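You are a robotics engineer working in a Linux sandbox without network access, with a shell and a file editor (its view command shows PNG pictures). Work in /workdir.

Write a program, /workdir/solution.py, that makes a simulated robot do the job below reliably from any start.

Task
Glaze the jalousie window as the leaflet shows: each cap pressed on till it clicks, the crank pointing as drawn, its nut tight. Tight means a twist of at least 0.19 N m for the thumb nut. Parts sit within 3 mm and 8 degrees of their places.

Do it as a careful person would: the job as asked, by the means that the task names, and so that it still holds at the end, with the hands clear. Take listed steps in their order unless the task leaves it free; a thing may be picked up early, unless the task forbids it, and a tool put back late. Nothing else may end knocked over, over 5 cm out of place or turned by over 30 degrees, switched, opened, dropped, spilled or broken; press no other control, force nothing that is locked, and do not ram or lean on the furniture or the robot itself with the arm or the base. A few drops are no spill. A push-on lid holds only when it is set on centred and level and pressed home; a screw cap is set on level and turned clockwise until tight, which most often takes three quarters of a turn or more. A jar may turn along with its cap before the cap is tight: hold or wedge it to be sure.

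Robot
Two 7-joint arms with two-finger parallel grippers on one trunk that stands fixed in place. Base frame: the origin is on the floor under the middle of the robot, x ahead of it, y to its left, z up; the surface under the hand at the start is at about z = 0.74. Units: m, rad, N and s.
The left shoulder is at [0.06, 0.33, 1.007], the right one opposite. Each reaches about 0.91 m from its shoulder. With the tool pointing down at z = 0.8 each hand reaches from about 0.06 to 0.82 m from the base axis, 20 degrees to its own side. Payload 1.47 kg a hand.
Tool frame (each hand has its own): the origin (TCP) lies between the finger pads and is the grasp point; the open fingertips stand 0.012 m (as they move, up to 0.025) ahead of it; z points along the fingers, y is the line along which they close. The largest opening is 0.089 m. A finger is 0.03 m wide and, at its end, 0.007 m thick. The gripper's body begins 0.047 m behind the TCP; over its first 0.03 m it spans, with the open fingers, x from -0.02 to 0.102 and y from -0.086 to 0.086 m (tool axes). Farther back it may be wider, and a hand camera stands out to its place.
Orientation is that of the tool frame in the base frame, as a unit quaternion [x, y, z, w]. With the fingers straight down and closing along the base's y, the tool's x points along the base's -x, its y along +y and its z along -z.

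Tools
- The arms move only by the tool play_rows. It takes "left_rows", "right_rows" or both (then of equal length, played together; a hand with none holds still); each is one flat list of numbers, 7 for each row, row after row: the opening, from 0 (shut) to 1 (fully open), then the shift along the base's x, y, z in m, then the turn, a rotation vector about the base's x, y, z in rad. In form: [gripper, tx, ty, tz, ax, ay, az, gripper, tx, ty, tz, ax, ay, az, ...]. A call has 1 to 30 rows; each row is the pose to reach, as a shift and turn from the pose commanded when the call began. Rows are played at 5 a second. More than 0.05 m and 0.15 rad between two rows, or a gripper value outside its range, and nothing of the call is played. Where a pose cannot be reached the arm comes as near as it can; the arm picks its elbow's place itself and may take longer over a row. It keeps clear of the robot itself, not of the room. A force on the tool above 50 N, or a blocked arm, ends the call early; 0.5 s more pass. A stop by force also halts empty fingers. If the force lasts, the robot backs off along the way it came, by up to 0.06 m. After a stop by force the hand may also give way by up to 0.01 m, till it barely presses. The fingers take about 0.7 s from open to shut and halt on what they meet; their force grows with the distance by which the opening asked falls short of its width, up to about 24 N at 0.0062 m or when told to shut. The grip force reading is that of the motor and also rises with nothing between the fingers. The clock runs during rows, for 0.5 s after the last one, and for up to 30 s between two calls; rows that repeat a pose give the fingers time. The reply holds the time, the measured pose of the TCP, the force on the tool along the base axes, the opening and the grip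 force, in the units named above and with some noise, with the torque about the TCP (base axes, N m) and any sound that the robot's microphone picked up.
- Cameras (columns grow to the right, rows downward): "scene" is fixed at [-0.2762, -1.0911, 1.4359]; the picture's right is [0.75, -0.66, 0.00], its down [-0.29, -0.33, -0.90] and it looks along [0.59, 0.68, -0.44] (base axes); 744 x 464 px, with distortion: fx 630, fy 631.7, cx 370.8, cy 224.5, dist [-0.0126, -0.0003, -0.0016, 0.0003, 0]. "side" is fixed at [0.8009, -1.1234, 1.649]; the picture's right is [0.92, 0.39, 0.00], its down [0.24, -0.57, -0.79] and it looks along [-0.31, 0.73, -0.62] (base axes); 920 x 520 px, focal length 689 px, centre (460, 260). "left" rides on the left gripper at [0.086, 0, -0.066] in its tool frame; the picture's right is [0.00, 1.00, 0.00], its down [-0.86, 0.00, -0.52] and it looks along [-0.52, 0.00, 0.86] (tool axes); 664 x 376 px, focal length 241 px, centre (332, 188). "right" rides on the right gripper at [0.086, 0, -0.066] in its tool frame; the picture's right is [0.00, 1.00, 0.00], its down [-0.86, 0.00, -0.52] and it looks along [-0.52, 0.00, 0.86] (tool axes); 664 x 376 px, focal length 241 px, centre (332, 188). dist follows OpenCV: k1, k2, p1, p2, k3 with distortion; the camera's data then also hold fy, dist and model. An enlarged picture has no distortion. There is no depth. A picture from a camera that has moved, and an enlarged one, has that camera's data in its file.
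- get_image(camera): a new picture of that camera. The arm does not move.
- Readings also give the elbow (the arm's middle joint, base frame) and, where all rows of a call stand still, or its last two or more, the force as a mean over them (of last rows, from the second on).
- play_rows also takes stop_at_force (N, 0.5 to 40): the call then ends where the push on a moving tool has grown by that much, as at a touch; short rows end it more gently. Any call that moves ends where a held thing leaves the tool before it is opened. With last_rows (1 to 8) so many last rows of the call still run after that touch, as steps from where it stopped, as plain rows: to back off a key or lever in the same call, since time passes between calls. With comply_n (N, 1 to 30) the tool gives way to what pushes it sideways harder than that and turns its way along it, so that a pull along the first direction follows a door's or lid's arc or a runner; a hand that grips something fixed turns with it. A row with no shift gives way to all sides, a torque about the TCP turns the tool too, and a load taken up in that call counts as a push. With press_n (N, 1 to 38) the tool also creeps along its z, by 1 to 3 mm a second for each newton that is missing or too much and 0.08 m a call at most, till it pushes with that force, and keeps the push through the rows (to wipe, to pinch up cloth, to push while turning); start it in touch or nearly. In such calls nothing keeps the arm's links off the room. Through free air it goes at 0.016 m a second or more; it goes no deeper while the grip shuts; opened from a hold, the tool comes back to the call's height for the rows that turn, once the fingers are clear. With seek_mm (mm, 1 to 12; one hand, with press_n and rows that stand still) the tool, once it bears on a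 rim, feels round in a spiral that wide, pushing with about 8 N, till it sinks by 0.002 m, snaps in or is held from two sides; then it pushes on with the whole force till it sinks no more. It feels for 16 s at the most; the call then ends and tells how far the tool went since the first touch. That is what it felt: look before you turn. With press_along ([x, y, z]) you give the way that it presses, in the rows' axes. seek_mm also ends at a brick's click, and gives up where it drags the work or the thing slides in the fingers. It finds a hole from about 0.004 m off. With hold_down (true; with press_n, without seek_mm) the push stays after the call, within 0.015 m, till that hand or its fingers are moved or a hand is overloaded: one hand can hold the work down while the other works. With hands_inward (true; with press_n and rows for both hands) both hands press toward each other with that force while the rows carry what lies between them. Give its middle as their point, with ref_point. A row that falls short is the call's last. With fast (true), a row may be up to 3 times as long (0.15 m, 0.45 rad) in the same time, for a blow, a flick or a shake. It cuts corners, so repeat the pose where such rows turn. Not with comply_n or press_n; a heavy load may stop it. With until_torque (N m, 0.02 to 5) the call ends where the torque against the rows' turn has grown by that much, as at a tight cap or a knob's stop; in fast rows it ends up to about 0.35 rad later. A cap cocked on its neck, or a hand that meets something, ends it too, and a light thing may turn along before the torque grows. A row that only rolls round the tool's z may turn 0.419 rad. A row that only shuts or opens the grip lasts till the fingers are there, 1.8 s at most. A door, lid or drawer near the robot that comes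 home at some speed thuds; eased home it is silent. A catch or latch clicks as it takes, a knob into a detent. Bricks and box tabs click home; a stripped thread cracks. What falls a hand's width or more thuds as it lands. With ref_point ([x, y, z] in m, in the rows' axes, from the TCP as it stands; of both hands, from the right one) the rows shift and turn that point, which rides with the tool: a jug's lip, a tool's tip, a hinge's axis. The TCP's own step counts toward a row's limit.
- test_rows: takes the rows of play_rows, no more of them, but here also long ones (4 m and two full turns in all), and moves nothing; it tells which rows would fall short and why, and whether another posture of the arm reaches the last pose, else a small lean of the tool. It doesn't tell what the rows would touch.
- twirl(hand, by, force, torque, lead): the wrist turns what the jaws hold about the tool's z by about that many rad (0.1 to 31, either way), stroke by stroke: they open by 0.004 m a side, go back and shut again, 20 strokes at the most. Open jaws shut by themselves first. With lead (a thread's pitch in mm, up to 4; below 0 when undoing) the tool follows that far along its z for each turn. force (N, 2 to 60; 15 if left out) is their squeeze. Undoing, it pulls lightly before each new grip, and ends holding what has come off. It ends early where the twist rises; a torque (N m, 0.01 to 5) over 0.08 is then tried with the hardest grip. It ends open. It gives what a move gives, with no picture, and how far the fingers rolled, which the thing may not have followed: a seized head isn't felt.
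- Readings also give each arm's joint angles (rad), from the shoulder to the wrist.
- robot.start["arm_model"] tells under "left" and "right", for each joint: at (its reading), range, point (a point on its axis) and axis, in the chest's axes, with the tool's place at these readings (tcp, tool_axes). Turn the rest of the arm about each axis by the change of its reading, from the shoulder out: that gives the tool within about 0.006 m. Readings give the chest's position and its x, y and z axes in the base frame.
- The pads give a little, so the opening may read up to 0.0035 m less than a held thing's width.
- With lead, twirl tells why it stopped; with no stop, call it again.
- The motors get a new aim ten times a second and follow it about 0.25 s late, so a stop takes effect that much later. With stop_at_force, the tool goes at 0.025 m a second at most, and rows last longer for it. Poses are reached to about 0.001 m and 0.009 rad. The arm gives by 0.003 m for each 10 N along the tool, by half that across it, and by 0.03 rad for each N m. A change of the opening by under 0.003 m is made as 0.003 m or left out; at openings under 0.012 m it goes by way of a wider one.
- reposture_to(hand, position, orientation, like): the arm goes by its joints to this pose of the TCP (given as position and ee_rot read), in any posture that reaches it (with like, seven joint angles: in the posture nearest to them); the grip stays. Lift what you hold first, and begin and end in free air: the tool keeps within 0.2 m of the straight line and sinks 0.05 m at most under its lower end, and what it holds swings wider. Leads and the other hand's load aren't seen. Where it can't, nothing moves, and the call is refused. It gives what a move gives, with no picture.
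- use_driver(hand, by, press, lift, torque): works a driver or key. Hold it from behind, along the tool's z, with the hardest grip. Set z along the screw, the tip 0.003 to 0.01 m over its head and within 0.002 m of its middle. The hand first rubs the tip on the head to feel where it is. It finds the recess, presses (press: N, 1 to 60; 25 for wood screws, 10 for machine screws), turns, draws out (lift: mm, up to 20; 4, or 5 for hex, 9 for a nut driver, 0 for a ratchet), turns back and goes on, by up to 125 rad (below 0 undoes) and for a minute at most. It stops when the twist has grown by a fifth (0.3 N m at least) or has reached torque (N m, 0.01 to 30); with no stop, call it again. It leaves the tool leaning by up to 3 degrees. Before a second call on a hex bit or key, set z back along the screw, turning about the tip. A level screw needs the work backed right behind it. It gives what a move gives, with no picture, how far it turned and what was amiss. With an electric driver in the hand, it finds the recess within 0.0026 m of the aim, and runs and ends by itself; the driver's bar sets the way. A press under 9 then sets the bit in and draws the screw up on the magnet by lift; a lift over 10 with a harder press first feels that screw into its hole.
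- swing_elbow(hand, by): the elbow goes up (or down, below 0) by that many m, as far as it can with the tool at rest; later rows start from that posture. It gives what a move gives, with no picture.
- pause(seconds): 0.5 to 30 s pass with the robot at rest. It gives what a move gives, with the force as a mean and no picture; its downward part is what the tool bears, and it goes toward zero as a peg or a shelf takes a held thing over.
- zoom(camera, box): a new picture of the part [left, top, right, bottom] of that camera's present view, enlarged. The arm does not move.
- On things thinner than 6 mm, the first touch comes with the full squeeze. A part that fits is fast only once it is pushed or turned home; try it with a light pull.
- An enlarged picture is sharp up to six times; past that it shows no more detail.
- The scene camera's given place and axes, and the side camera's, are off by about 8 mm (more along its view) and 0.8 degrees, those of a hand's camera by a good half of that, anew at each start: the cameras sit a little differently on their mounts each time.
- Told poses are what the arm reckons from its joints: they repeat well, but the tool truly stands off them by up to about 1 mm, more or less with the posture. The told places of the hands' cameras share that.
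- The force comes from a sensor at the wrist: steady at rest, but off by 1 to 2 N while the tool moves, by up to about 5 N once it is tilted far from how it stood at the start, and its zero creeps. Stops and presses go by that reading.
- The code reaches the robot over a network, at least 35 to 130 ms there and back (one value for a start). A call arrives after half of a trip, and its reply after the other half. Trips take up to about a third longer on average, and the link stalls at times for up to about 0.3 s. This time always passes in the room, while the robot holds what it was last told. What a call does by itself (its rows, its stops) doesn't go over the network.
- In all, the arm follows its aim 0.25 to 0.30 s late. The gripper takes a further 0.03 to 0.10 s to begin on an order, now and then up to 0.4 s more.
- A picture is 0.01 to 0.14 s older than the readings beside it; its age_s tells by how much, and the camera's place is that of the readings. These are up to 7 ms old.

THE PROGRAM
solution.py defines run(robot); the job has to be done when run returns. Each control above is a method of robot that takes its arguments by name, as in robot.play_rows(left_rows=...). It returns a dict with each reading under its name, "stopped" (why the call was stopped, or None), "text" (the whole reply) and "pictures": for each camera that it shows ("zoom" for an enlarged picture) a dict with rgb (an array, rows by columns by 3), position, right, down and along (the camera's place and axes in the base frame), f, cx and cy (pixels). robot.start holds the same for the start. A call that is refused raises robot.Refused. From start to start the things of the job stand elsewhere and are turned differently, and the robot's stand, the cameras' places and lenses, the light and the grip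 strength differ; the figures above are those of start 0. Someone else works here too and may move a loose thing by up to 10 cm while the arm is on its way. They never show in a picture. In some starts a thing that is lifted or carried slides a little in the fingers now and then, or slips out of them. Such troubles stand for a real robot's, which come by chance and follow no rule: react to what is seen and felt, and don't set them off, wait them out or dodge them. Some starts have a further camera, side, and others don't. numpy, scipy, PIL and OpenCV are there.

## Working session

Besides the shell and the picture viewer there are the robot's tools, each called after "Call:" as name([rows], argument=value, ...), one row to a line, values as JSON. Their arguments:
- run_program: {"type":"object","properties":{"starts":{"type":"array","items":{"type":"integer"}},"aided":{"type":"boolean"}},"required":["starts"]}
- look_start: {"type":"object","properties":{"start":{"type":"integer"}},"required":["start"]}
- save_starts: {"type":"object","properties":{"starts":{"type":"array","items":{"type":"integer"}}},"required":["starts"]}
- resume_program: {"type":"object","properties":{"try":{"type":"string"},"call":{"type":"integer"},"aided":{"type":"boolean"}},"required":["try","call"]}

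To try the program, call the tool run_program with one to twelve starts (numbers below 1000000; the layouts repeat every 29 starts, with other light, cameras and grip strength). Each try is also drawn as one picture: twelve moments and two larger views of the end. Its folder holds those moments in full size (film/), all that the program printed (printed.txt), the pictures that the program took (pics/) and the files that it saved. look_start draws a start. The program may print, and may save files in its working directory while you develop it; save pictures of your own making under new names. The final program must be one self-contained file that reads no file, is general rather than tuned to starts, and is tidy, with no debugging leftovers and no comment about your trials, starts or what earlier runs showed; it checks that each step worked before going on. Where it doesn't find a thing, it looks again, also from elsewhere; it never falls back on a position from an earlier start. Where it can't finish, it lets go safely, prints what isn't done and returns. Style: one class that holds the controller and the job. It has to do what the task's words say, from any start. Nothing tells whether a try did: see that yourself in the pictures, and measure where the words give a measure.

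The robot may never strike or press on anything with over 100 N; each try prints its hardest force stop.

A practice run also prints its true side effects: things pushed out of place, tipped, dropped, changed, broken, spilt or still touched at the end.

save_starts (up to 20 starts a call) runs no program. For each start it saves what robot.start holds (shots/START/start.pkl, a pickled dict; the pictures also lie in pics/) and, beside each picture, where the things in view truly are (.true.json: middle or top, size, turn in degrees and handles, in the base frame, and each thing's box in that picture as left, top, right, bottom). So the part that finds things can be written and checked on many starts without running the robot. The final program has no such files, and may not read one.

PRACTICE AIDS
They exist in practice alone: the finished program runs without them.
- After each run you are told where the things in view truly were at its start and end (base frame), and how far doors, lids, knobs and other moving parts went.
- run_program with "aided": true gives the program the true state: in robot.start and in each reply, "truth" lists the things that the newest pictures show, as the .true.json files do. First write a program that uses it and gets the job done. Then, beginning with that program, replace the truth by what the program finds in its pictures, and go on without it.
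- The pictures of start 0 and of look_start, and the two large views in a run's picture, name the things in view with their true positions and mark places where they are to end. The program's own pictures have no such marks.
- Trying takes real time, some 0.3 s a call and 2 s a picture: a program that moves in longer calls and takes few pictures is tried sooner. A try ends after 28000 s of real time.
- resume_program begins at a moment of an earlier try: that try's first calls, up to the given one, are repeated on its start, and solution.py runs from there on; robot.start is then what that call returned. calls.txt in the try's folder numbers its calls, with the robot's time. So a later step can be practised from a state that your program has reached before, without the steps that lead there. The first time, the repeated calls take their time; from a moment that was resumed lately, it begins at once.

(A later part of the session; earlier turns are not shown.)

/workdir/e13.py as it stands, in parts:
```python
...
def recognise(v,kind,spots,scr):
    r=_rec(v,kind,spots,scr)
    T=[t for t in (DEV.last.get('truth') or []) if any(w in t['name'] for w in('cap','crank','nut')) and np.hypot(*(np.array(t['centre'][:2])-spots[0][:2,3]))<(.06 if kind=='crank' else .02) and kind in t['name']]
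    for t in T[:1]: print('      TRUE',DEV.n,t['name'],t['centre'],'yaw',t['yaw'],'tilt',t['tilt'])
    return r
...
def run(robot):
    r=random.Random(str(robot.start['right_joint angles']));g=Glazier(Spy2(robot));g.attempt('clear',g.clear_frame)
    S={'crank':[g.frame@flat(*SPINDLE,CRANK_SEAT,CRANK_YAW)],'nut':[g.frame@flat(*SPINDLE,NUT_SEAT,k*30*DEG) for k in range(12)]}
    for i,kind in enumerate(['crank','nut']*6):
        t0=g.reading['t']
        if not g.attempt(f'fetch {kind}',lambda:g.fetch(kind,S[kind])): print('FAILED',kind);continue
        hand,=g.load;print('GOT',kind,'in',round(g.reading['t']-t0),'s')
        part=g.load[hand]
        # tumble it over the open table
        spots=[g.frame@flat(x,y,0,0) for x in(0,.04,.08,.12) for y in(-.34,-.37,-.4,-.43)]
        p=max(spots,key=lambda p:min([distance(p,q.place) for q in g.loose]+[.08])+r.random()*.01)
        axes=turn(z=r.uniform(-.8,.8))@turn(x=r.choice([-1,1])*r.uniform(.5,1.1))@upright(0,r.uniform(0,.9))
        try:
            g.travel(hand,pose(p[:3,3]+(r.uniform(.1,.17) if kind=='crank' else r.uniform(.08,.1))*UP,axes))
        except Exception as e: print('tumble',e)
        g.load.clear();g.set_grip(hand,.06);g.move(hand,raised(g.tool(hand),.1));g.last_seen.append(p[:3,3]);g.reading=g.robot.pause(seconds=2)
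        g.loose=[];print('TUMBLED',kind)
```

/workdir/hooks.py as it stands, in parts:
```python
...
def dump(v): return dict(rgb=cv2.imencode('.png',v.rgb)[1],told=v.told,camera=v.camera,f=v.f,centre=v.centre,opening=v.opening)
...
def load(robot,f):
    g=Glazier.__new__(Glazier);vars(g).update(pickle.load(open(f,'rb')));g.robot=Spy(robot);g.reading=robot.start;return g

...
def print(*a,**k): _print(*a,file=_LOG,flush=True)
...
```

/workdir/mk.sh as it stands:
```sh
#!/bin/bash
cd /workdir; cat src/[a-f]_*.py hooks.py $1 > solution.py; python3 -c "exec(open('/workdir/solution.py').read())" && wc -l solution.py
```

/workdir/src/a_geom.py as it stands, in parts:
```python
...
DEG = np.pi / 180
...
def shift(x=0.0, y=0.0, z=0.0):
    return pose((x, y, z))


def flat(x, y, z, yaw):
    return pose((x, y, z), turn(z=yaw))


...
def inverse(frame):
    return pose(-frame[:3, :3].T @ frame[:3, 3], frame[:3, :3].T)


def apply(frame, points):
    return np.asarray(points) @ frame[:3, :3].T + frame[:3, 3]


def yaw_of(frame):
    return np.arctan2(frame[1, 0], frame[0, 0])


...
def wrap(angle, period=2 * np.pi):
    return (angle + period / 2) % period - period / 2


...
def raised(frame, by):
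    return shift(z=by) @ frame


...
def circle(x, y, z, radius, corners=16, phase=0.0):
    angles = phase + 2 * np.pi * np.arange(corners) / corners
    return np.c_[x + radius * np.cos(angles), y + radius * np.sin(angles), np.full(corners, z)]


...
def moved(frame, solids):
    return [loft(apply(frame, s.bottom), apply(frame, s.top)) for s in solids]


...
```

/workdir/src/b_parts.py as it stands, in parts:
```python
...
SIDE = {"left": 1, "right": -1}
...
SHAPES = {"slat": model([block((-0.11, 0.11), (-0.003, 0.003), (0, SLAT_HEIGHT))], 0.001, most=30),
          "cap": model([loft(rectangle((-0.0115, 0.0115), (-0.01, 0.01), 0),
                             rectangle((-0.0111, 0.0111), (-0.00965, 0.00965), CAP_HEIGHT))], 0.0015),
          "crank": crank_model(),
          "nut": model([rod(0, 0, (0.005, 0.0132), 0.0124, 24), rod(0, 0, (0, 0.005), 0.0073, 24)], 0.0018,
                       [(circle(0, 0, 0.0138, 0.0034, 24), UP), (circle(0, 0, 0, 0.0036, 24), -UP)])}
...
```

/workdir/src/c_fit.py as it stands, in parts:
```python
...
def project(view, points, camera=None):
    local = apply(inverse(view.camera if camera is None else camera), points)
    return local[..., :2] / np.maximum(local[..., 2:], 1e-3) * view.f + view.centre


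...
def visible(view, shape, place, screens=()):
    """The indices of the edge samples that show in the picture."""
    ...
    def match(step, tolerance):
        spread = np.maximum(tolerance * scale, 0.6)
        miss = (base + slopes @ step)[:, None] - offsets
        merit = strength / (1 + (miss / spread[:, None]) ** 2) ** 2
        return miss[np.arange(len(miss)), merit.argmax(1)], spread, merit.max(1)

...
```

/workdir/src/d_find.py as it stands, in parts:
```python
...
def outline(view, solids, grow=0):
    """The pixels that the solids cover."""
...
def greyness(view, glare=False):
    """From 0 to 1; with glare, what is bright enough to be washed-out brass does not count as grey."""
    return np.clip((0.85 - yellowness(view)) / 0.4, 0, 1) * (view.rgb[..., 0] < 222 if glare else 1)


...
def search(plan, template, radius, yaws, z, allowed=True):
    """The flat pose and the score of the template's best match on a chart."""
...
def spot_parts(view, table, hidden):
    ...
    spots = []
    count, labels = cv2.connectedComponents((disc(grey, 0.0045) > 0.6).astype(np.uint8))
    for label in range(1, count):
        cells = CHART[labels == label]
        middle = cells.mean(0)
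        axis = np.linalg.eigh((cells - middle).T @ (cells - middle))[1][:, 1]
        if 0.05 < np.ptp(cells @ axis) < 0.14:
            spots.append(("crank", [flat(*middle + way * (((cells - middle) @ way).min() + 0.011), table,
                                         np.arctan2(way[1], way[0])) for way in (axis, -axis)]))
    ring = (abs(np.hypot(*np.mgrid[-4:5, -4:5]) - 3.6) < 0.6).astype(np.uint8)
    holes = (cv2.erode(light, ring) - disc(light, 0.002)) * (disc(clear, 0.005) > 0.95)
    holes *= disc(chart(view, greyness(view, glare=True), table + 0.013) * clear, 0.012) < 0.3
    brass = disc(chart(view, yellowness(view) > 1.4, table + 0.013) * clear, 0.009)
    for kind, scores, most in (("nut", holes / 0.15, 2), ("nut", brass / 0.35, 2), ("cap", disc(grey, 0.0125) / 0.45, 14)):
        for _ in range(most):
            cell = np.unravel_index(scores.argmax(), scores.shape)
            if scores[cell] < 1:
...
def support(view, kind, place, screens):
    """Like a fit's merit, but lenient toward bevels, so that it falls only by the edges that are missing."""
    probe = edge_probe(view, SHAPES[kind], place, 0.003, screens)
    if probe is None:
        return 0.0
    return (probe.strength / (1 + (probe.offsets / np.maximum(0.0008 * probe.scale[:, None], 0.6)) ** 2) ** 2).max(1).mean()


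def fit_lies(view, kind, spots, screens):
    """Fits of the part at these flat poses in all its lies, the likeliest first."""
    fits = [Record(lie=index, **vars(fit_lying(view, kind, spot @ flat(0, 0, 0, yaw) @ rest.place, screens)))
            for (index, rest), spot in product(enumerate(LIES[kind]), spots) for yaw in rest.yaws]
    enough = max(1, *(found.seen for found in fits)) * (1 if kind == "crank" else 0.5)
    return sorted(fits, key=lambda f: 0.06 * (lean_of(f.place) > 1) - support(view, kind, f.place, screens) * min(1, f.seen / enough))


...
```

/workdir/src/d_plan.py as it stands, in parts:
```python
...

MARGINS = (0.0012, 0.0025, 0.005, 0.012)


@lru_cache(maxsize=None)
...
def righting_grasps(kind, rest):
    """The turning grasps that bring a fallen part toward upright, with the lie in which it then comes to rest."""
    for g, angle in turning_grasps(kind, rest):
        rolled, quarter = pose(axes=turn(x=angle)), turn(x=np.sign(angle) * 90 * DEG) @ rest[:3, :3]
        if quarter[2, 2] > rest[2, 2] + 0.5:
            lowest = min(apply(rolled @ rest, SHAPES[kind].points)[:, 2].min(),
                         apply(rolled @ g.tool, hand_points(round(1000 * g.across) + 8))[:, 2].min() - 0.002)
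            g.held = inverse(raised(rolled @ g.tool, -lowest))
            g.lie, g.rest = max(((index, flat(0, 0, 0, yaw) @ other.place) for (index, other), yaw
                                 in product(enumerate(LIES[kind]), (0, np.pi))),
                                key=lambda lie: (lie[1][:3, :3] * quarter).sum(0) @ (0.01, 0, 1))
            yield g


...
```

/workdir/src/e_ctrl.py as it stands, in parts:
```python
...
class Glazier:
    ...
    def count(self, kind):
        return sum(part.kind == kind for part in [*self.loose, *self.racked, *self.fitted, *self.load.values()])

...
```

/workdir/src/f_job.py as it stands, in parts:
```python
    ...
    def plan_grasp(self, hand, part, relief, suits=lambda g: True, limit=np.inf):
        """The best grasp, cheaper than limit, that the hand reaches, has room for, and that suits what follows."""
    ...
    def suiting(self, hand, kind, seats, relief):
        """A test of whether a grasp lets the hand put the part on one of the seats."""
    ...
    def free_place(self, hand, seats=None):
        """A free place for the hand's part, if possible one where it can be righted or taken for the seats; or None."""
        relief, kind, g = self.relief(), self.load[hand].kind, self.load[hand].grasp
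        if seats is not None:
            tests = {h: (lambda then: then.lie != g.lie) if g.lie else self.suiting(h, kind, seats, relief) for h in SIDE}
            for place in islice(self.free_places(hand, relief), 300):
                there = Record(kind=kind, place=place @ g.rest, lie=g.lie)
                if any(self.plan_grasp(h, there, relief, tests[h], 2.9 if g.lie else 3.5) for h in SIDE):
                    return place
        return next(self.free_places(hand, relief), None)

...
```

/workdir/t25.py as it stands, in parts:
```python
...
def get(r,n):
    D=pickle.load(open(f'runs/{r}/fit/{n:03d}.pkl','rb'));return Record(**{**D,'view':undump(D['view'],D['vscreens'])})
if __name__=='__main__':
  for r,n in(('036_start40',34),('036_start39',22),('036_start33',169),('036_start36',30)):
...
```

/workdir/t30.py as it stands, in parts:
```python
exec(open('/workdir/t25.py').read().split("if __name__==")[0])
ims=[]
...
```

```bash
cd /workdir; f(){ W=150 ./lg runs/041_start$1 | grep -vE 'sight_frame| cap | nut |row [0-9]+ force|clip|^ lifted t=.*xx' | awk -v n=$2 '/TUMBLED crank/{c++} c>=n' | head -$3; }; echo "## 4"; f 4 4 60
```

```text
## 4
TUMBLED crank
 part#140 crank none [787. -427.2] 1.5s
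 TRUE 140 window crank [0.772, -0.392, 0.75] yaw 147.0 tilt 90
 part#152 crank lie 2 [788.6 -423.6 751.3] yaw 147 1.1s
 TRUE 152 window crank [0.772, -0.392, 0.75] yaw 147.0 tilt 90
 fit#156 [431] fit_lying m0.42 n102 d [-0.1 2.3 -0. -0. 0. -1.4]
 lifted t= 659.2 23.9 27.8 [1.7, 1.5, 0.4]
 [438] lower to -8.0 f2.5 -> -0.6 [-0.8 0.2 -0.6 -0.2 0.1 0.2] [0.8, 0.3, 0.5] STOP
 fit#159 [448] fit_lying m0.63 n71 d [-0.7 0.2 0. 0. 0. 0.7]
 lifted t= 686.8 14.1 27.6 [0.5, 0.1, 0.0]
 [458] lower to -8.0 f2.5 -> -0.0 [0. -0.3 -0. -0.1 0.2 -0.1] [0.3, 0.2, 0.3] STOP
 fit#162 [468] fit_lying m0.45 n104 d [-1. 1.3 0.2 -0. -0. 1.1]
 lifted t= 716.0 23.9 27.9 [0.9, 0.2, 0.0]
 [477] lower to -8.0 f2.5 -> -1.1 [0.3 -0.2 -1.1 -0. 0.2 0.2] [0.1, 0.4, 0.1] STOP
 fit#165 [487] fit_lying m0.39 n104 d [-0.6 1.9 0.1 0. 0. -1.2]
 lifted t= 745.3 24.4 27.9 [0.2, 0.5, 0.3]
== fetch_nut: call 493 t=745 real=774
TUMBLED nut
 part#167 crank none [789.5 -428.9] 0.9s
 TRUE 167 window crank [0.772, -0.392, 0.75] yaw 147.0 tilt 90
 part#180 crank lie 2 [788.6 -423.5 751.3] yaw 147 0.9s
 TRUE 180 window crank [0.772, -0.392, 0.75] yaw 147.0 tilt 90
 take [521] any crank lie 2 skew 0 floor 4 at [788.6 -423.5 106. ] right cost 3.1 pitch 20 slide 0 w 12 open 26 head -33
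 fit#184 [524] fit_lying m0.40 n139 d [-2.1 2. 0.2 0. 0. 0. ]
 lifted t= 802.0 12.0 27.4 [0.3, 1.1, 0.0]
 [533] lower to -8.0 f2.5 -> 0.1 [0.4 0.6 0.1 -0. -0. 0.2] [0.4, 0.6, 0.4] STOP
 part#186 crank lie 2 [626. -217. 751.3] yaw -89 0.9s
 TRUE 186 window crank [0.609, -0.245, 0.75] yaw -90.0 tilt 90
 take [540] any crank lie 2 skew 0 floor 4 at [626. -217. -71.6] right cost 3.2 pitch 20 slide 0 w 12 open 26 head 91
 fit#187 [543] fit_lying m0.30 n139 d [-0.6 1.2 0.2 -0. 0. -0.2]
 lifted t= 830.8 12.0 27.9 [-0.3, 0.3, -0.5]
 [551] lower to -8.0 f2.5 -> 1.0 [0.1 0.7 1. 0.1 0. -0.2] [0.2, 0.6, 0.1] STOP
 part#189 crank lie 2 [626.6 -216.6 751.3] yaw -90 0.9s
 TRUE 189 window crank [0.609, -0.245, 0.75] yaw -90.0 tilt 90
 take [558] any crank lie 2 skew 0 floor 4 at [626.6 -216.6 -72.1] right cost 3.2 pitch 20 slide 0 w 12 open 26 head 90
 fit#190 [561] fit_lying m0.33 n138 d [-0.8 0.5 0.2 -0. 0. -0.1]
 lifted t= 856.9 12.0 28.0 [0.4, 0.4, -0.2]
 [569] lower to -8.0 f2.5 -> -0.2 [0.1 0.1 -0.2 0.2 -0. -0.1] [0.1, 0.3, 0.3] STOP
 part#192 crank lie 2 [625.8 -216.9 751.3] yaw -90 0.9s
 TRUE 192 window crank [0.608, -0.245, 0.75] yaw -90.0 tilt 90
 take [576] any crank lie 2 skew 0 floor 4 at [625.8 -216.9 -71.9] right cost 3.2 pitch 20 slide 0 w 12 open 26 head 90
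 fit#193 [579] fit_lying m0.34 n139 d [-0.6 0.7 0.2 -0. 0. -0.1]
 lifted t= 883.3 12.0 27.6 [0.4, 0.3, -0.9]
 [586] lower to -8.0 f2.5 -> 0.4 [-0.3 -0.3 0.4 0. 0.2 -0. ] [0.5, 0.6, 0.3] STOP
 part#195 crank lie 2 [625.4 -217.3 751.3] yaw -90 1.1s
 TRUE 195 window crank [0.608, -0.245, 0.75] yaw -90.0 tilt 90
 take [593] any crank lie 2 skew 0 floor 4 at [625.4 -217.3 -72. ] right cost 3.2 pitch 20 slide 0 w 12 open 26 head 90
 fit#196 [596] fit_lying m0.29 n139 d [-0.6 0.8 0.2 -0. 0. -0.1]
 lifted t= 910.3 12.0 28.2 [0.2, 0.6, -0.6]
 [605] lower to -8.0 f2.5 -> 0.5 [0. -0.5 0.5 0. 0.1 0.4] [0.5, 0.6, 0.3] STOP
 part#198 crank lie 2 [625.2 -217. 751.3] yaw -90 1.0s
 TRUE 198 window crank [0.608, -0.245, 0.75] yaw -90.0 tilt 90
 take [612] any crank lie 2 skew 0 floor 4 at [625.2 -217. -71.7] right cost 3.2 pitch 20 slide 0 w 12 open 26 head 90
 fit#199 [615] fit_lying m0.33 n139 d [-0.5 1.1 0.2 -0. 0. 0. ]
 lifted t= 937.2 12.0 27.7 [0.2, 0.2, -0.4]
 [624] lower to -8.0 f2.5 -> 0.2 [1. 0.1 0.2 -0.2 0.1 -0.2] [0.2, 0.4, 0.6] STOP
 part#201 crank lie 2 [625.7 -218. 751.3] yaw -90 1.0s
 TRUE 201 window crank [0.608, -0.247, 0.75] yaw -90.0 tilt 90
 take [631] any crank lie 2 skew 0 floor 4 at [625.7 -218. -72.1] right cost 3.2 pitch 20 slide 0 w 12 open 26 head 90
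 fit#202 [634] fit_lying m0.33 n139 d [-0.6 0.7 0.2 -0. 0. -0.1]
```

```bash
cd /workdir; f(){ W=130 ./lg runs/041_start$1 | awk '/^== fetch_nut|^TUMBLED nut/{on=1} /^== fetch_crank/{on=0; print} on' | grep -E 'crank|^==|lifted|lower' | grep -vE 'lower|^==' | sed -e 's/window crank//; s/skew 0 floor//; s/slide 0//' ; }; echo "## 1"; f 1 | sed -n 6,62p; echo "## 7"; f 7 | sed -n 12,60p; echo "## 10"; f 10 | head -8
```

```text
## 1
 TRUE 73  [0.474, -0.146, 0.757] yaw -37.0 tilt 0
 take [216] ready crank lie 0  2 at [450.2 -128.3 -36.5] right cost 0.2 pitch 20  w 24 open 38 head 143
 lifted t= 327.8 24.4 23.9 [-0.1, 0.2, -0.5]
 part#88 crank lie 1 [534.2 -370.8 751.7] yaw -104 1.0s
 TRUE 88  [0.541, -0.401, 0.75] yaw -105.0 tilt 90
 take [272] any crank lie 1  4 at [534.2 -370.8 -77. ] right cost 3.2 pitch 20  w 12 open 26 head 76
fetch crank: a crank is no longer where it lay
 part#109 crank lie 2 [546.6 -376.9 751.6] yaw -104 0.8s
 TRUE 109  [0.541, -0.401, 0.75] yaw -105.0 tilt 90
 take [295] any crank lie 2  4 at [546.6 -376.9 -82.1] right cost 3.2 pitch 20  w 12 open 26 head 76
fetch crank: a crank is no longer where it lay
 part#130 crank lie 2 [546.9 -377.1 751.7] yaw -104 1.1s
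 TRUE 130  [0.541, -0.401, 0.75] yaw -105.0 tilt 90
 take [318] any crank lie 2  4 at [546.9 -377.1 -82.1] right cost 3.2 pitch 20  w 12 open 26 head 76
fetch crank: a crank is no longer where it lay
 part#151 crank lie 2 [547.2 -377.7 751.6] yaw -104 0.9s
 TRUE 151  [0.541, -0.401, 0.75] yaw -105.0 tilt 90
 take [341] any crank lie 2  4 at [547.2 -377.7 -82.1] right cost 3.2 pitch 20  w 12 open 26 head 76
fetch crank: a crank is no longer where it lay
 part#172 crank lie 2 [543.2 -370.8 751.6] yaw -104 0.8s
 TRUE 172  [0.541, -0.401, 0.75] yaw -105.0 tilt 90
 take [364] any crank lie 2  4 at [543.2 -370.8 -82.3] right cost 3.2 pitch 20  w 12 open 26 head 76
 lifted t= 570.6 12.0 23.7 [0.4, 0.5, -0.5]
 part#184 crank lie 1 [473.6 -176.8 751.6] yaw -59 1.2s
 TRUE 184  [0.502, -0.192, 0.75] yaw -60.0 tilt 90
 take [382] any crank lie 1  4 at [473.6 -176.8 -43.2] right cost 3.2 pitch 20  w 12 open 26 head -59
 lifted t= 597.2 12.0 24.0 [0.2, -0.1, -0.1]
 part#187 crank lie 1 [488. -176.7 751.6] yaw 120 1.0s
 TRUE 187  [0.46, -0.16, 0.75] yaw 120.0 tilt 90
 take [402] any crank lie 1  4 at [488. -176.7 93.2] right cost 3.2 pitch 20  w 12 open 26 head -60
 lifted t= 626.3 12.0 23.6 [0.1, -0.4, -0.1]
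 part#190 crank lie 1 [489.5 -175.2 751.6] yaw 121 1.0s
 TRUE 190  [0.461, -0.159, 0.75] yaw 120.0 tilt 90
 take [421] any crank lie 1  4 at [489.5 -175.2 93.7] right cost 3.2 pitch 20  w 12 open 26 head -59
 lifted t= 649.5 12.0 23.4 [0.1, -0.1, 0.1]
 part#193 crank lie 1 [490.1 -176. 751.6] yaw 120 0.9s
 TRUE 193  [0.462, -0.16, 0.75] yaw 120.0 tilt 90
 take [438] any crank lie 1  4 at [490.1 -176. 93.4] right cost 3.2 pitch 20  w 12 open 26 head -60
 lifted t= 674.3 12.0 23.7 [0.0, 0.0, 0.4]
 part#196 crank lie 1 [490.5 -176.8 751.6] yaw 120 0.9s
 TRUE 196  [0.462, -0.161, 0.75] yaw 120.0 tilt 90
 take [457] any crank lie 1  4 at [490.5 -176.8 93.6] right cost 3.2 pitch 20  w 12 open 26 head -60
 lifted t= 699.0 12.0 24.2 [0.1, 0.0, -0.2]
 part#199 crank lie 1 [489.9 -176.6 751.6] yaw 120 0.9s
 TRUE 199  [0.462, -0.16, 0.75] yaw 120.0 tilt 90
 take [476] any crank lie 1  4 at [489.9 -176.6 93.4] right cost 3.2 pitch 20  w 12 open 26 head -60
 lifted t= 722.0 12.0 23.8 [0.2, 0.2, 0.1]
 part#202 crank lie 1 [489.5 -175.7 751.6] yaw 120 0.9s
 TRUE 202  [0.461, -0.16, 0.75] yaw 120.0 tilt 90
 take [493] any crank lie 1  4 at [489.5 -175.7 93.6] right cost 3.2 pitch 20  w 12 open 26 head -60
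 lifted t= 745.5 12.0 23.5 [0.2, 0.0, 0.0]
 part#205 crank lie 1 [488.3 -174.3 751.6] yaw 120 1.1s
 TRUE 205  [0.46, -0.158, 0.75] yaw 119.0 tilt 90
fetch crank: the crank cannot be gripped the right way
 part#216 crank lie 1 [488.3 -174.6 751.7] yaw 120 1.0s
 TRUE 216  [0.46, -0.158, 0.75] yaw 119.0 tilt 90
 take [529] any crank lie 1  4 at [488.3 -174.6 93.1] right cost 3.2 pitch 20  w 12 open 26 head -60
## 7
 lifted t= 593.9 24.5 28.0 [0.7, -0.3, -0.4]
 part#167 crank lie 1 [461.8 -278. 751.9] yaw -100 1.0s
 TRUE 167  [0.474, -0.309, 0.75] yaw -100.0 tilt 90
 drag [396] right crank [461.8 -278. -73.6] [50.8 -21. 0. ] 0.0
 part#170 crank lie 1 [463.5 -285.8 751.9] yaw -98 1.1s
 TRUE 170  [0.477, -0.316, 0.75] yaw -98.0 tilt 90
 drag [408] right crank [463.5 -285.8 -72.3] [38.9 -38.9 0. ] 0.0
 part#173 crank lie 1 [472.7 -311.2 751.9] yaw -97 1.0s
 TRUE 173  [0.486, -0.341, 0.75] yaw -97.0 tilt 90
 take [419] any crank lie 1  4 at [472.7 -311.2 -71.5] right cost 3.2 pitch 20  w 12 open 26 head 83
 lifted t= 660.0 12.1 27.7 [0.5, -0.3, -0.4]
 part#176 crank lie 1 [364.9 -375.7 751.8] yaw 90 1.7s
 TRUE 176  [0.348, -0.346, 0.75] yaw 90.0 tilt 90
 take [437] any crank lie 1  4 at [364.9 -375.7 71.8] right cost 3.2 pitch 20  w 12 open 26 head -90
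 lifted t= 690.6 12.1 27.9 [0.7, -0.3, -0.5]
 part#179 crank lie 1 [365.5 -376.5 751.8] yaw 90 1.0s
 TRUE 179  [0.348, -0.346, 0.75] yaw 90.0 tilt 90
 take [456] any crank lie 1  4 at [365.5 -376.5 72.1] right cost 3.2 pitch 20  w 12 open 26 head -90
 lifted t= 715.7 12.1 28.0 [0.2, -0.7, -0.7]
 part#182 crank lie 1 [364.7 -376.2 751.8] yaw 90 1.0s
 TRUE 182  [0.348, -0.346, 0.75] yaw 89.0 tilt 90
 take [473] any crank lie 1  4 at [364.7 -376.2 71.6] right cost 3.2 pitch 20  w 12 open 26 head -90
 lifted t= 741.8 12.1 27.9 [0.9, -0.5, -0.5]
 part#185 crank lie 1 [365.6 -376.6 751.8] yaw 90 1.0s
 TRUE 185  [0.348, -0.346, 0.75] yaw 90.0 tilt 90
 take [490] any crank lie 1  4 at [365.6 -376.6 72.2] right cost 3.2 pitch 20  w 12 open 26 head -90
 lifted t= 766.5 12.1 28.0 [0.3, -0.3, -0.7]
 part#188 crank lie 1 [364.9 -377.1 751.8] yaw 91 1.1s
 TRUE 188  [0.347, -0.346, 0.75] yaw 91.0 tilt 90
 take [507] any crank lie 1  4 at [364.9 -377.1 72.5] right cost 3.2 pitch 20  w 12 open 26 head -89
 lifted t= 793.8 12.1 27.8 [0.8, -0.5, -0.4]
fetch crank: the crank slipped from the fingers
 part#200 crank lie 1 [368.6 -387.2 751.9] yaw 95 0.9s
 TRUE 200  [0.351, -0.358, 0.75] yaw 95.0 tilt 90
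 take [547] any crank lie 1  4 at [368.6 -387.2 75.5] right cost 3.2 pitch 20  w 12 open 26 head -85
 lifted t= 851.7 12.1 28.1 [0.6, -0.1, -1.2]
 part#215 crank lie 1 [364.8 -376.6 751.8] yaw 91 0.9s
 TRUE 215  [0.348, -0.346, 0.75] yaw 91.0 tilt 90
 take [565] any crank lie 1  4 at [364.8 -376.6 72.5] right cost 3.2 pitch 20  w 12 open 26 head -89
 lifted t= 877.5 12.1 27.6 [0.7, -1.0, -1.0]
 part#218 crank lie 1 [365.2 -375.6 751.9] yaw 90 1.1s
 TRUE 218  [0.348, -0.346, 0.75] yaw 90.0 tilt 90
 take [583] any crank lie 1  4 at [365.2 -375.6 71.9] right cost 3.2 pitch 20  w 12 open 26 head -90
 lifted t= 903.4 12.1 28.1 [0.3, -0.1, -1.3]
 part#221 crank lie 1 [364.8 -376.4 751.8] yaw 90 1.0s
 TRUE 221  [0.347, -0.346, 0.75] yaw 90.0 tilt 90
 take [600] any crank lie 1  4 at [364.8 -376.4 72.3] right cost 3.2 pitch 20  w 12 open 26 head -90
 lifted t= 928.4 12.1 28.2 [1.1, -0.2, -1.2]
 part#224 crank lie 1 [364.7 -376.4 751.8] yaw 90 1.1s
## 10
 part#59 crank lie 2 [905.1 -602. 751.8] yaw -55 1.1s
 TRUE 59  [0.907, -0.635, 0.75] yaw -55.0 tilt 90
fetch crank: no part that is needed is in sight and in reach
 part#79 crank lie 2 [904.7 -602.3 751.8] yaw -55 1.2s
 TRUE 79  [0.907, -0.635, 0.75] yaw -55.0 tilt 90
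fetch crank: no part that is needed is in sight and in reach
 part#105 crank lie 2 [904.9 -603.3 751.8] yaw -55 1.0s
 TRUE 105  [0.907, -0.635, 0.75] yaw -55.0 tilt 90
```

```bash
cd /workdir; for s in 1 4 7; do echo "## $s"; W=150 ./lg runs/041_start$s | grep -A12 -E 'take .* any crank .*(pitch (55|48)|w 22)' | grep -E 'crank|lifted|lower' | grep -v 'GOT\|^==' | sed -e 's/window crank//; s/skew 0 floor//; s/slide 0//' | cut -c1-110 | head -34; done; grep -h 'TRUE.*crank' runs/041_*/log.txt | awk '{print $NF}' | sort | uniq -c;  grep -h 'TRUE.*nut' runs/041_*/log.txt | awk '{print $NF}' | sort | uniq -c
```

```text
## 1
 take [197] any crank lie 2  0 at [410.5 -303. 26.7] right cost 1.9 pitch 55  w 15 open 29 head 128
 lifted t= 298.6 14.9 24.0 [0.3, 1.1, -1.3]
 [209] lower to -8.0 f2.5 -> 0.9 [0.4 0.2 0.9 -0.2 -0.3 -0. ] [-0.2, -0.1, 1.3] STOP
 part#73 crank lie 0 [450.2 -128.3 739.8] yaw -37 1.0s
 TRUE 73  [0.474, -0.146, 0.757] yaw -37.0 tilt 0
 take [216] ready crank lie 0  2 at [450.2 -128.3 -36.5] right cost 0.2 pitch 20  w 24 open 38 head 143
 lifted t= 327.8 24.4 23.9 [-0.1, 0.2, -0.5]
## 4
 take [374] any crank lie 2  0 at [519.9 -210.1 14.5] right cost 1.9 pitch 55  w 15 open 29 head 112
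 lifted t= 575.0 14.7 27.6 [0.0, -0.1, -1.2]
 [385] lower to -8.0 f2.5 -> -0.4 [-0.2 -0.7 -0.4 -0.1 0.1 -0.4] [0.3, 0.0, -0.1] STOP
 part#137 crank lie 0 [487.7 -238.7 739.3] yaw 174 1.0s
 TRUE 137  [0.459, -0.234, 0.757] yaw 174.0 tilt 0
 take [392] ready crank lie 0  2 at [487.7 -238.7 173.6] right cost 0.6 pitch 10  w 24 open 38 head -6
 lifted t= 604.1 24.4 27.7 [0.3, 0.7, -0.3]
 take [2472] any crank lie 5  2 at [665.6 -174.4 16.6] right cost 1.1 pitch 0  w 22 open 40 head 87
fetch crank: a crank is no longer where it lay
## 7
 take [377] any crank lie 5  2 at [505.9 -498.4 16.6] right cost 1.1 pitch 0  w 22 open 40 head -94
 lifted t= 593.9 24.5 28.0 [0.7, -0.3, -0.4]
 [389] lower to -8.0 f2.5 -> -5.2 [0. 0.5 -5.2 0.2 0.2 -0.3] [-0.1, -0.7, 1.0] STOP
 part#167 crank lie 1 [461.8 -278. 751.9] yaw -100 1.0s
 TRUE 167  [0.474, -0.309, 0.75] yaw -100.0 tilt 90
 drag [396] right crank [461.8 -278. -73.6] [50.8 -21. 0. ] 0.0
 part#170 crank lie 1 [463.5 -285.8 751.9] yaw -98 1.1s
 TRUE 170  [0.477, -0.316, 0.75] yaw -98.0 tilt 90
 take [756] any crank lie 5  2 at [353. -319.2 17.8] right cost 1.1 pitch 0  w 22 open 40 head -86
fetch crank: a crank is no longer where it lay
 take [1256] any crank lie 1  0 at [609.5 -374.3 -125.2] right cost 1.2 pitch 55  w 15 open 29 head 90
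 lifted t= 1890.7 14.9 27.9 [0.3, -0.3, -1.0]
 [1268] lower to -8.0 f2.5 -> -0.2 [-0.5 -0.2 -0.2 0.2 0. -0. ] [0.5, -1.0, 0.2] STOP
 part#443 crank lie 0 [495.4 -338.2 740. ] yaw 67 1.0s
 TRUE 443  [0.507, -0.31, 0.757] yaw 67.0 tilt 0
 take [1275] ready crank lie 0  2 at [495.4 -338.2 67. ] right cost 0.2 pitch 20  w 24 open 38 head -113
 lifted t= 1919.5 24.5 28.3 [0.8, -0.5, -0.7]
     22 0
      2 162
    475 90
     85 0
     31 180
     37 90
```

```bash
cd /workdir; for s in 1 4 7 10; do echo "## $s"; W=150 ./lg runs/041_start$s | grep -E 'take .* nut|fetch nut|GOT nut' | sed -E 's/.*(any|ready) nut lie ([0-9]).*(right|left) cost ([0-9.]+) pitch (-?[0-9]+).*/\1\2\3:\5/; s/GOT nut in /|/' | tr '\n' ' '; echo; done; W=150 ./lg runs/041_start1 | grep -B7 'fingers touched' | grep -v sight | cut -c1-140 | tail -22
```

```text
## 1
ready0right:0 |34 s ready0right:0 |35 s ready0right:0 |9 s ready0right:0 fetch nut: a nut is no longer where it lay ready0right:0 |47 s any2right:55 fetch nut: a nut is no longer where it lay any2right:55 fetch nut: a nut is no longer where it lay any2right:55 fetch nut: a nut is no longer where it lay any2right:55 any1right:-25 ready0right:0 |187 s any0right:0 ready0right:0 |56 s 
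## 4
any0right:0 ready0right:0 |38 s any1right:-25 ready0right:0 |70 s any2right:55 any1right:-25 ready0right:0 |98 s any2right:55 any1right:0 any1right:-25 ready0right:0 |132 s ready0right:0 |12 s ready0right:0 |12 s 
## 7
any0right:0 any0right:10 ready0right:0 |48 s ready0right:0 |46 s any2right:-25 ready0right:0 |69 s any2right:0 any2right:55 any1right:-25 ready0right:0 |146 s any2right:55 any1right:-25 ready0right:0 |105 s any1right:0 any1right:0 any1right:55 ready0right:0 |137 s 
## 10
ready0right:0 |37 s ready0right:0 |12 s ready0right:0 |12 s ready0right:0 |12 s ready0right:0 |12 s any2right:10 any2right:55 any1right:55 ready0right:0 |120 s 
 part#364 crank lie 1 [450.4 -134.3 751.6] yaw -60 0.9s
 TRUE 364 window crank [0.459, -0.16, 0.75] yaw 120.0 tilt 90
 take [1116] any crank lie 1 skew 0 floor 4 at [450.4 -134.3 -43.7] right cost 3.2 pitch 20 slide 0 w 12 open 26 head -60
 fit#365 [1119] fit_lying m0.20 n164 d [-1.9 4.1 0. -0. -0. -0.3]
 [1121] t=1579.2 {f: 5} STOP row 8 force []
fetch crank: the fingers touched something on the way down to a crank
--
 [3731] lower to -8.0 f2.5 -> 0.8 [-0.2 -0.4 0.8 -0.1 0.1 0.3] [0.2, -0.8, -0.4] STOP
 part#1117 crank lie 1 [450.7 -134.4 751.6] yaw -59 1.1s
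 TRUE 1117 window crank [0.459, -0.16, 0.75] yaw 120.0 tilt 90
 take [3738] any crank lie 1 skew 0 floor 4 at [450.7 -134.4 -43.4] right cost 3.2 pitch 20 slide 0 w 12 open 26 head 121
 fit#1118 [3741] fit_lying m0.33 n141 d [-2.4 2. -0. -0. 0. -0. ]
 [3743] t=5157.4 {f: 5} STOP row 9 force []
fetch crank: the fingers touched something on the way down to a crank
--
 [3848] lower to -8.0 f2.5 -> 0.2 [-0.3 -0.5 0.2 0. -0. 0.1] [0.3, -0.4, -0.5] STOP
 part#1153 crank lie 1 [450. -131.7 751.6] yaw -60 1.1s
 TRUE 1153 window crank [0.461, -0.158, 0.75] yaw 120.0 tilt 90
 take [3855] any crank lie 1 skew 0 floor 4 at [450. -131.7 -43.8] right cost 4.2 pitch 0 slide 0 w 12 open 26 head -60
 fit#1154 [3858] fit_lying m0.21 n160 d [-2.5 2.8 0. -0. 0. 0.3]
 [3862] t=5331.8 {f: 5} STOP row 8 force []
fetch crank: the fingers touched something on the way down to a crank
```

```bash
cd /workdir; cat > t31.py <<'E'
exec(open('/workdir/t25.py').read().split("if __name__==")[0])
def crankset():
    out=[]
    for d in sorted(glob.glob('runs/041_*')+glob.glob('runs/042_*')):
        seen={}
        for l in open(d+'/log.txt'):
            m=re.match(r'\s+TRUE (\d+) window crank \[(.*)\] yaw (\S+) tilt (\S+)',l)
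            if m:
                c=np.array(eval(m[2]));s=get(d[5:],int(m[1]));key=(tuple((c[:2]/.01).round()),round(float(m[3])/10),tuple((s.view.camera[:2,3]/.03).round()))
                if key in seen: continue
                seen[key]=1;s.c,s.yaw,s.tilt,s.name=c,float(m[3]),float(m[4]),f'{d[5:]}#{m[1]}';out.append(s)
    return out
def right(s,place):
    return np.linalg.norm(apply(place,(.029,0,.0163))[:2]-s.c[:2])<.005 and abs(wrap(yaw_of(place)-s.yaw*DEG))<6*DEG and abs(np.arccos(place[2,2])/DEG-s.tilt)<25
if __name__=='__main__':
    S=crankset();print(len(S));ims=[];ok=0
    for s in S:
        r=recognise(s.view,'crank',s.spots,s.screens)
        if r and right(s,r.place): ok+=1;continue
        F=fit_lies(s.view,'crank',s.spots,s.screens);k=next((i for i,f in enumerate(F) if right(s,f.place)),None)
        print(s.name,s.tilt,r and r.lie,'rank',k,[(f.lie,round(float(f.merit),2),round(float(support(s.view,'crank',f.place,s.screens)),2),f.seen) for f in [F[0]]+([F[k]] if k is not None else [])])
        im=s.view.rgb[...,::-1].copy()
        for u in project(s.view,apply(F[0].place,SHAPES['crank'].points[visible(s.view,SHAPES['crank'],F[0].place)])): cv2.circle(im,tuple(u.astype(int).tolist()),1,(0,0,255),-1)
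        cv2.putText(im,s.name,(4,24),0,.9,(255,0,0),2);ims.append(cv2.resize(im,(400,226)))
    print(ok,len(S))
    ims=ims[:20]
    while len(ims)%4: ims.append(ims[0]*0)
    if ims: cv2.imwrite('v/a.png',np.vstack([np.hstack(ims[i:i+4]) for i in range(0,len(ims),4)]))
E
rm -f v/a.png; time python3 t31.py
```

```text
64
041_start1#76 90.0 2 rank 1 [(2, 0.41, 0.54, 201), (1, 0.51, 0.7, 148)]
041_start4#140 90.0 None rank None [(4, 0.12, 0.28, 211)]
041_start7#486 90.0 None rank None [(1, 0.2, 0.34, 222)]
61 64
real	1m20.129s
user	1m17.350s
sys	0m0.692s
```

View /workdir/v/a.png

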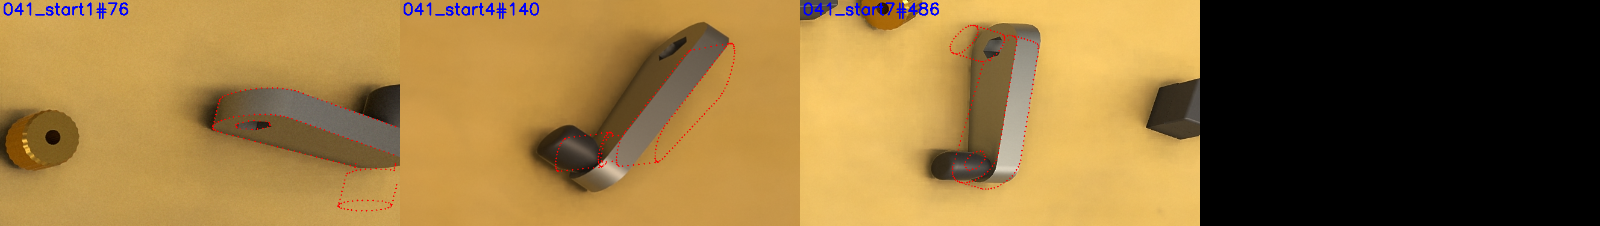

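```bash
cd /workdir; cat > t32.py <<'E'
exec(open('/workdir/t31.py').read().split("if __name__==")[0])
def allset():
    out=[]
    for d in sorted(glob.glob('runs/041_*')+glob.glob('runs/042_*')):
        seen={};prev=''
        for l in open(d+'/log.txt'):
            m=re.match(r'\s+TRUE (\d+) window crank \[(.*)\] yaw (\S+) tilt (\S+)',l)
            if m:
                c=np.array(eval(m[2]));q=re.search(r'lie (\d).* yaw (\S+)',prev);D=pickle.load(open(f'{d}/fit/{int(m[1]):03d}.pkl','rb'))
                key=(tuple((c[:2]/.01).round()),round(float(m[3])/10),tuple((D['view']['camera'][:2,3]/.03).round()),q and (q[1],round(float(q[2])/30)))
                if key not in seen:
                    s=get(d[5:],int(m[1]));seen[key]=1;s.c,s.yaw,s.tilt,s.name=c,float(m[3]),float(m[4]),f'{d[5:]}#{m[1]}';out.append(s)
            prev=l
    return out
if __name__=='__main__':
  S=allset();print(len(S));R=[]
  for s in S:
    v=s.view;grey=greyness(v)*~outline(v,[*s.screens,*v.screens]);row=[]
    m=apply(s.spots[0],(.029,0,0));base=flat(*m,yaw_of(s.spots[0]))
    for stage,spots in enumerate((s.spots,[base@flat(0,y,0,a)@shift(-.029) for a in(0,np.pi) for y in(-.01,.01)])):
      for f in fit_lies(v,'crank',spots,s.screens):
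        o=outline(v,moved(f.place,SHAPES['crank'].solids))
        row.append((stage,f.lie,right(s,f.place),f.merit,support(v,'crank',f.place,s.screens),f.seen,grey[o].sum(),o.sum()))
    R.append((s.name,np.array(row,float)))
  pickle.dump(R,open('R.pkl','wb'))
E
time python3 t32.py; cat > t33.py <<'E'
import pickle,numpy as np
R=pickle.load(open('R.pkl','rb'))
for stages in (0,1):
  for name,f in dict(old=lambda a:a[:,4]*a[:,5]/a[:,5].max()-.06*np.isin(a[:,1],(1,2)),sup=lambda a:a[:,4],supsq=lambda a:a[:,4]*np.sqrt(a[:,5]/a[:,5].max()),
     cov=lambda a:a[:,4]*a[:,6]/a[:,6].max(),cov2=lambda a:a[:,4]*(a[:,6]/a[:,6].max())**2,cov3=lambda a:a[:,4]*(a[:,6]/a[:,6].max())*np.minimum(1,2*a[:,5]/a[:,5].max())).items():
    bad=[];mar=[]
    for n,a in R:
        a=a[a[:,0]<=stages];s=f(a);k=s.argmax()
        if not a[k,2]: bad.append((n[9:],int(a[:,2].any()),round(a[k,3],2)))
        else: mar.append(s[k]-s[a[:,2]==0].max())
    print(stages,name,len(bad),bad[:8],np.sort(mar)[:5].round(2))
E
python3 t33.py
```

```text
Traceback (most recent call last):
  File "/workdir/t32.py", line 1, in <module>
    exec(open('/workdir/t31.py').read().split("if __name__==")[0])
    ~~~~^^^^^^^^^^^^^^^^^^^^^^^^^^^^^^^^^^^^^^^^^^^^^^^^^^^^^^^^^^
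  File "<string>", line 1
    exec(open('/workdir/t25.py').read().split("
                                              ^
SyntaxError: unterminated string literal (detected at line 1)

real	0m0.035s
user	0m0.035s
sys	0m0.000s
Traceback (most recent call last):
  File "/workdir/t33.py", line 2, in <module>
    R=pickle.load(open('R.pkl','rb'))
                  ~~~~^^^^^^^^^^^^^^
FileNotFoundError: [Errno 2] No such file or directory: 'R.pkl'
```

```bash
cd /workdir; sed -i "1s/.*/exec(open('\/workdir\/t31.py').read().split('\\\\nif __name__')[0])/" t32.py; head -1 t32.py; time python3 t32.py; python3 t33.py
```

```text
exec(open('/workdir/t31.py').read().split('\nif __name__')[0])
72
0 old 10 [('1#76', 1, np.float64(0.41)), ('1#364', 1, np.float64(0.31)), ('1#482', 1, np.float64(0.34)), ('1#753', 1, np.float64(0.32)), ('1#897', 1, np.float64(0.4)), ('4#140', 0, np.float64(0.12)), ('4#685', 1, np.float64(0.28)), ('7#266', 1, np.float64(0.27))] [0.01 0.02 0.02 0.02 0.03]
0 sup 7 [('1#364', 1, np.float64(0.45)), ('1#482', 1, np.float64(0.46)), ('1#753', 1, np.float64(0.43)), ('1#897', 1, np.float64(0.4)), ('4#140', 0, np.float64(0.22)), ('7#173', 1, np.float64(0.52)), ('7#486', 0, np.float64(0.22))] [0.03 0.05 0.06 0.07 0.07]
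0 supsq 6 [('1#364', 1, np.float64(0.31)), ('1#482', 1, np.float64(0.34)), ('1#753', 1, np.float64(0.32)), ('1#897', 1, np.float64(0.4)), ('4#140', 0, np.float64(0.21)), ('7#486', 0, np.float64(0.2))] [0.02 0.04 0.05 0.05 0.06]
0 cov 3 [('1#364', 1, np.float64(0.45)), ('4#140', 0, np.float64(0.22)), ('7#486', 0, np.float64(0.2))] [0.01 0.01 0.03 0.08 0.09]
0 cov2 2 [('4#140', 0, np.float64(0.22)), ('7#486', 0, np.float64(0.2))] [0.04 0.05 0.06 0.11 0.11]
0 cov3 3 [('1#364', 1, np.float64(0.45)), ('4#140', 0, np.float64(0.22)), ('7#486', 0, np.float64(0.2))] [0.01 0.01 0.03 0.08 0.09]
1 old 5 [('1#76', 1, np.float64(0.41)), ('1#753', 1, np.float64(0.3)), ('1#1410', 1, np.float64(0.35)), ('4#685', 1, np.float64(0.28)), ('7#324', 1, np.float64(0.49))] [0.   0.01 0.01 0.02 0.02]
1 sup 1 [('7#173', 1, np.float64(0.52))] [0.05 0.06 0.06 0.06 0.07]
1 supsq 0 [] [0.04 0.05 0.05 0.06 0.06]
1 cov 0 [] [0.08 0.1  0.12 0.12 0.12]
1 cov2 0 [] [0.11 0.13 0.14 0.15 0.17]
1 cov3 0 [] [0.08 0.12 0.12 0.13 0.13]
real	4m43.843s
user	4m40.050s
sys	0m0.297s
```

```bash
cd /workdir; python3 - <<'E'
def sub(f,a,b):
    s=open(f).read();assert s.count(a)==1,(f,a,s.count(a));open(f,'w').write(s.replace(a,b))
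sub('src/d_find.py','''                                         np.arctan2(way[1], way[0])) for way in (axis, -axis)]))''','''                                         np.arctan2(way[1], way[0])) @ shift(0, y)
                                    for way, y in product((axis, -axis), (0, -0.01, 0.01))]))''')
sub('src/d_find.py','''    enough = max(1, *(found.seen for found in fits)) * (1 if kind == "crank" else 0.5)
''','''    if kind == "crank":
        grey = greyness(view) * ~outline(view, [*screens, *view.screens])
        return sorted(fits, key=lambda f: -support(view, kind, f.place, screens)
                      * grey[outline(view, moved(f.place, SHAPES[kind].solids))].sum() ** 2)
    enough = max(1, *(found.seen for found in fits)) / 2
''')
sub('src/d_plan.py','''            g.held = inverse(raised(rolled @ g.tool, -lowest))
''','''            g.held, g.cost = inverse(raised(rolled @ g.tool, -lowest)), g.cost - RIGHTING_GAIN
''')
sub('src/d_plan.py','MARGINS = (0.0012, 0.0025, 0.005, 0.012)\n','MARGINS = (0.0012, 0.0025, 0.005, 0.012)\nRIGHTING_GAIN = 5\n')
sub('src/f_job.py','''            tests = {h: (lambda then: then.lie != g.lie) if g.lie else self.suiting(h, kind, seats, relief) for h in SIDE}
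''','''            wishes = {h: {"limit": 3 - RIGHTING_GAIN} if g.lie else {"limit": 3.5, "suits": self.suiting(h, kind, seats, relief)}
                      for h in SIDE}
''')
sub('src/f_job.py','self.plan_grasp(h, there, relief, tests[h], 2.9 if g.lie else 3.5)','self.plan_grasp(h, there, relief, **wishes[h])')
sub('e13.py',"enumerate(['crank','nut']*6)","enumerate(['crank']*7)")
sub('e13.py',"print('FAILED',kind);continue","print('FAILED',kind);return")
sub('e13.py',"        t0=g.reading['t']\n","        t0=g.reading['t']\n        if t0>900: return\n")
sub('e13.py',"r.uniform(.5,1.1))@","r.uniform(.7,1.2))@")
sub('e13.py',"r.uniform(.1,.17)","r.uniform(.1,.15)")
E
cat >> e13.py <<'E'
_take9=Glazier.take
def take(s,*a,**k):
    if s.reading['t']>1100: raise SystemError('too long')
    return _take9(s,*a,**k)
Glazier.take=take
E
./mk.sh e13.py
```

```text
1911 solution.py
```

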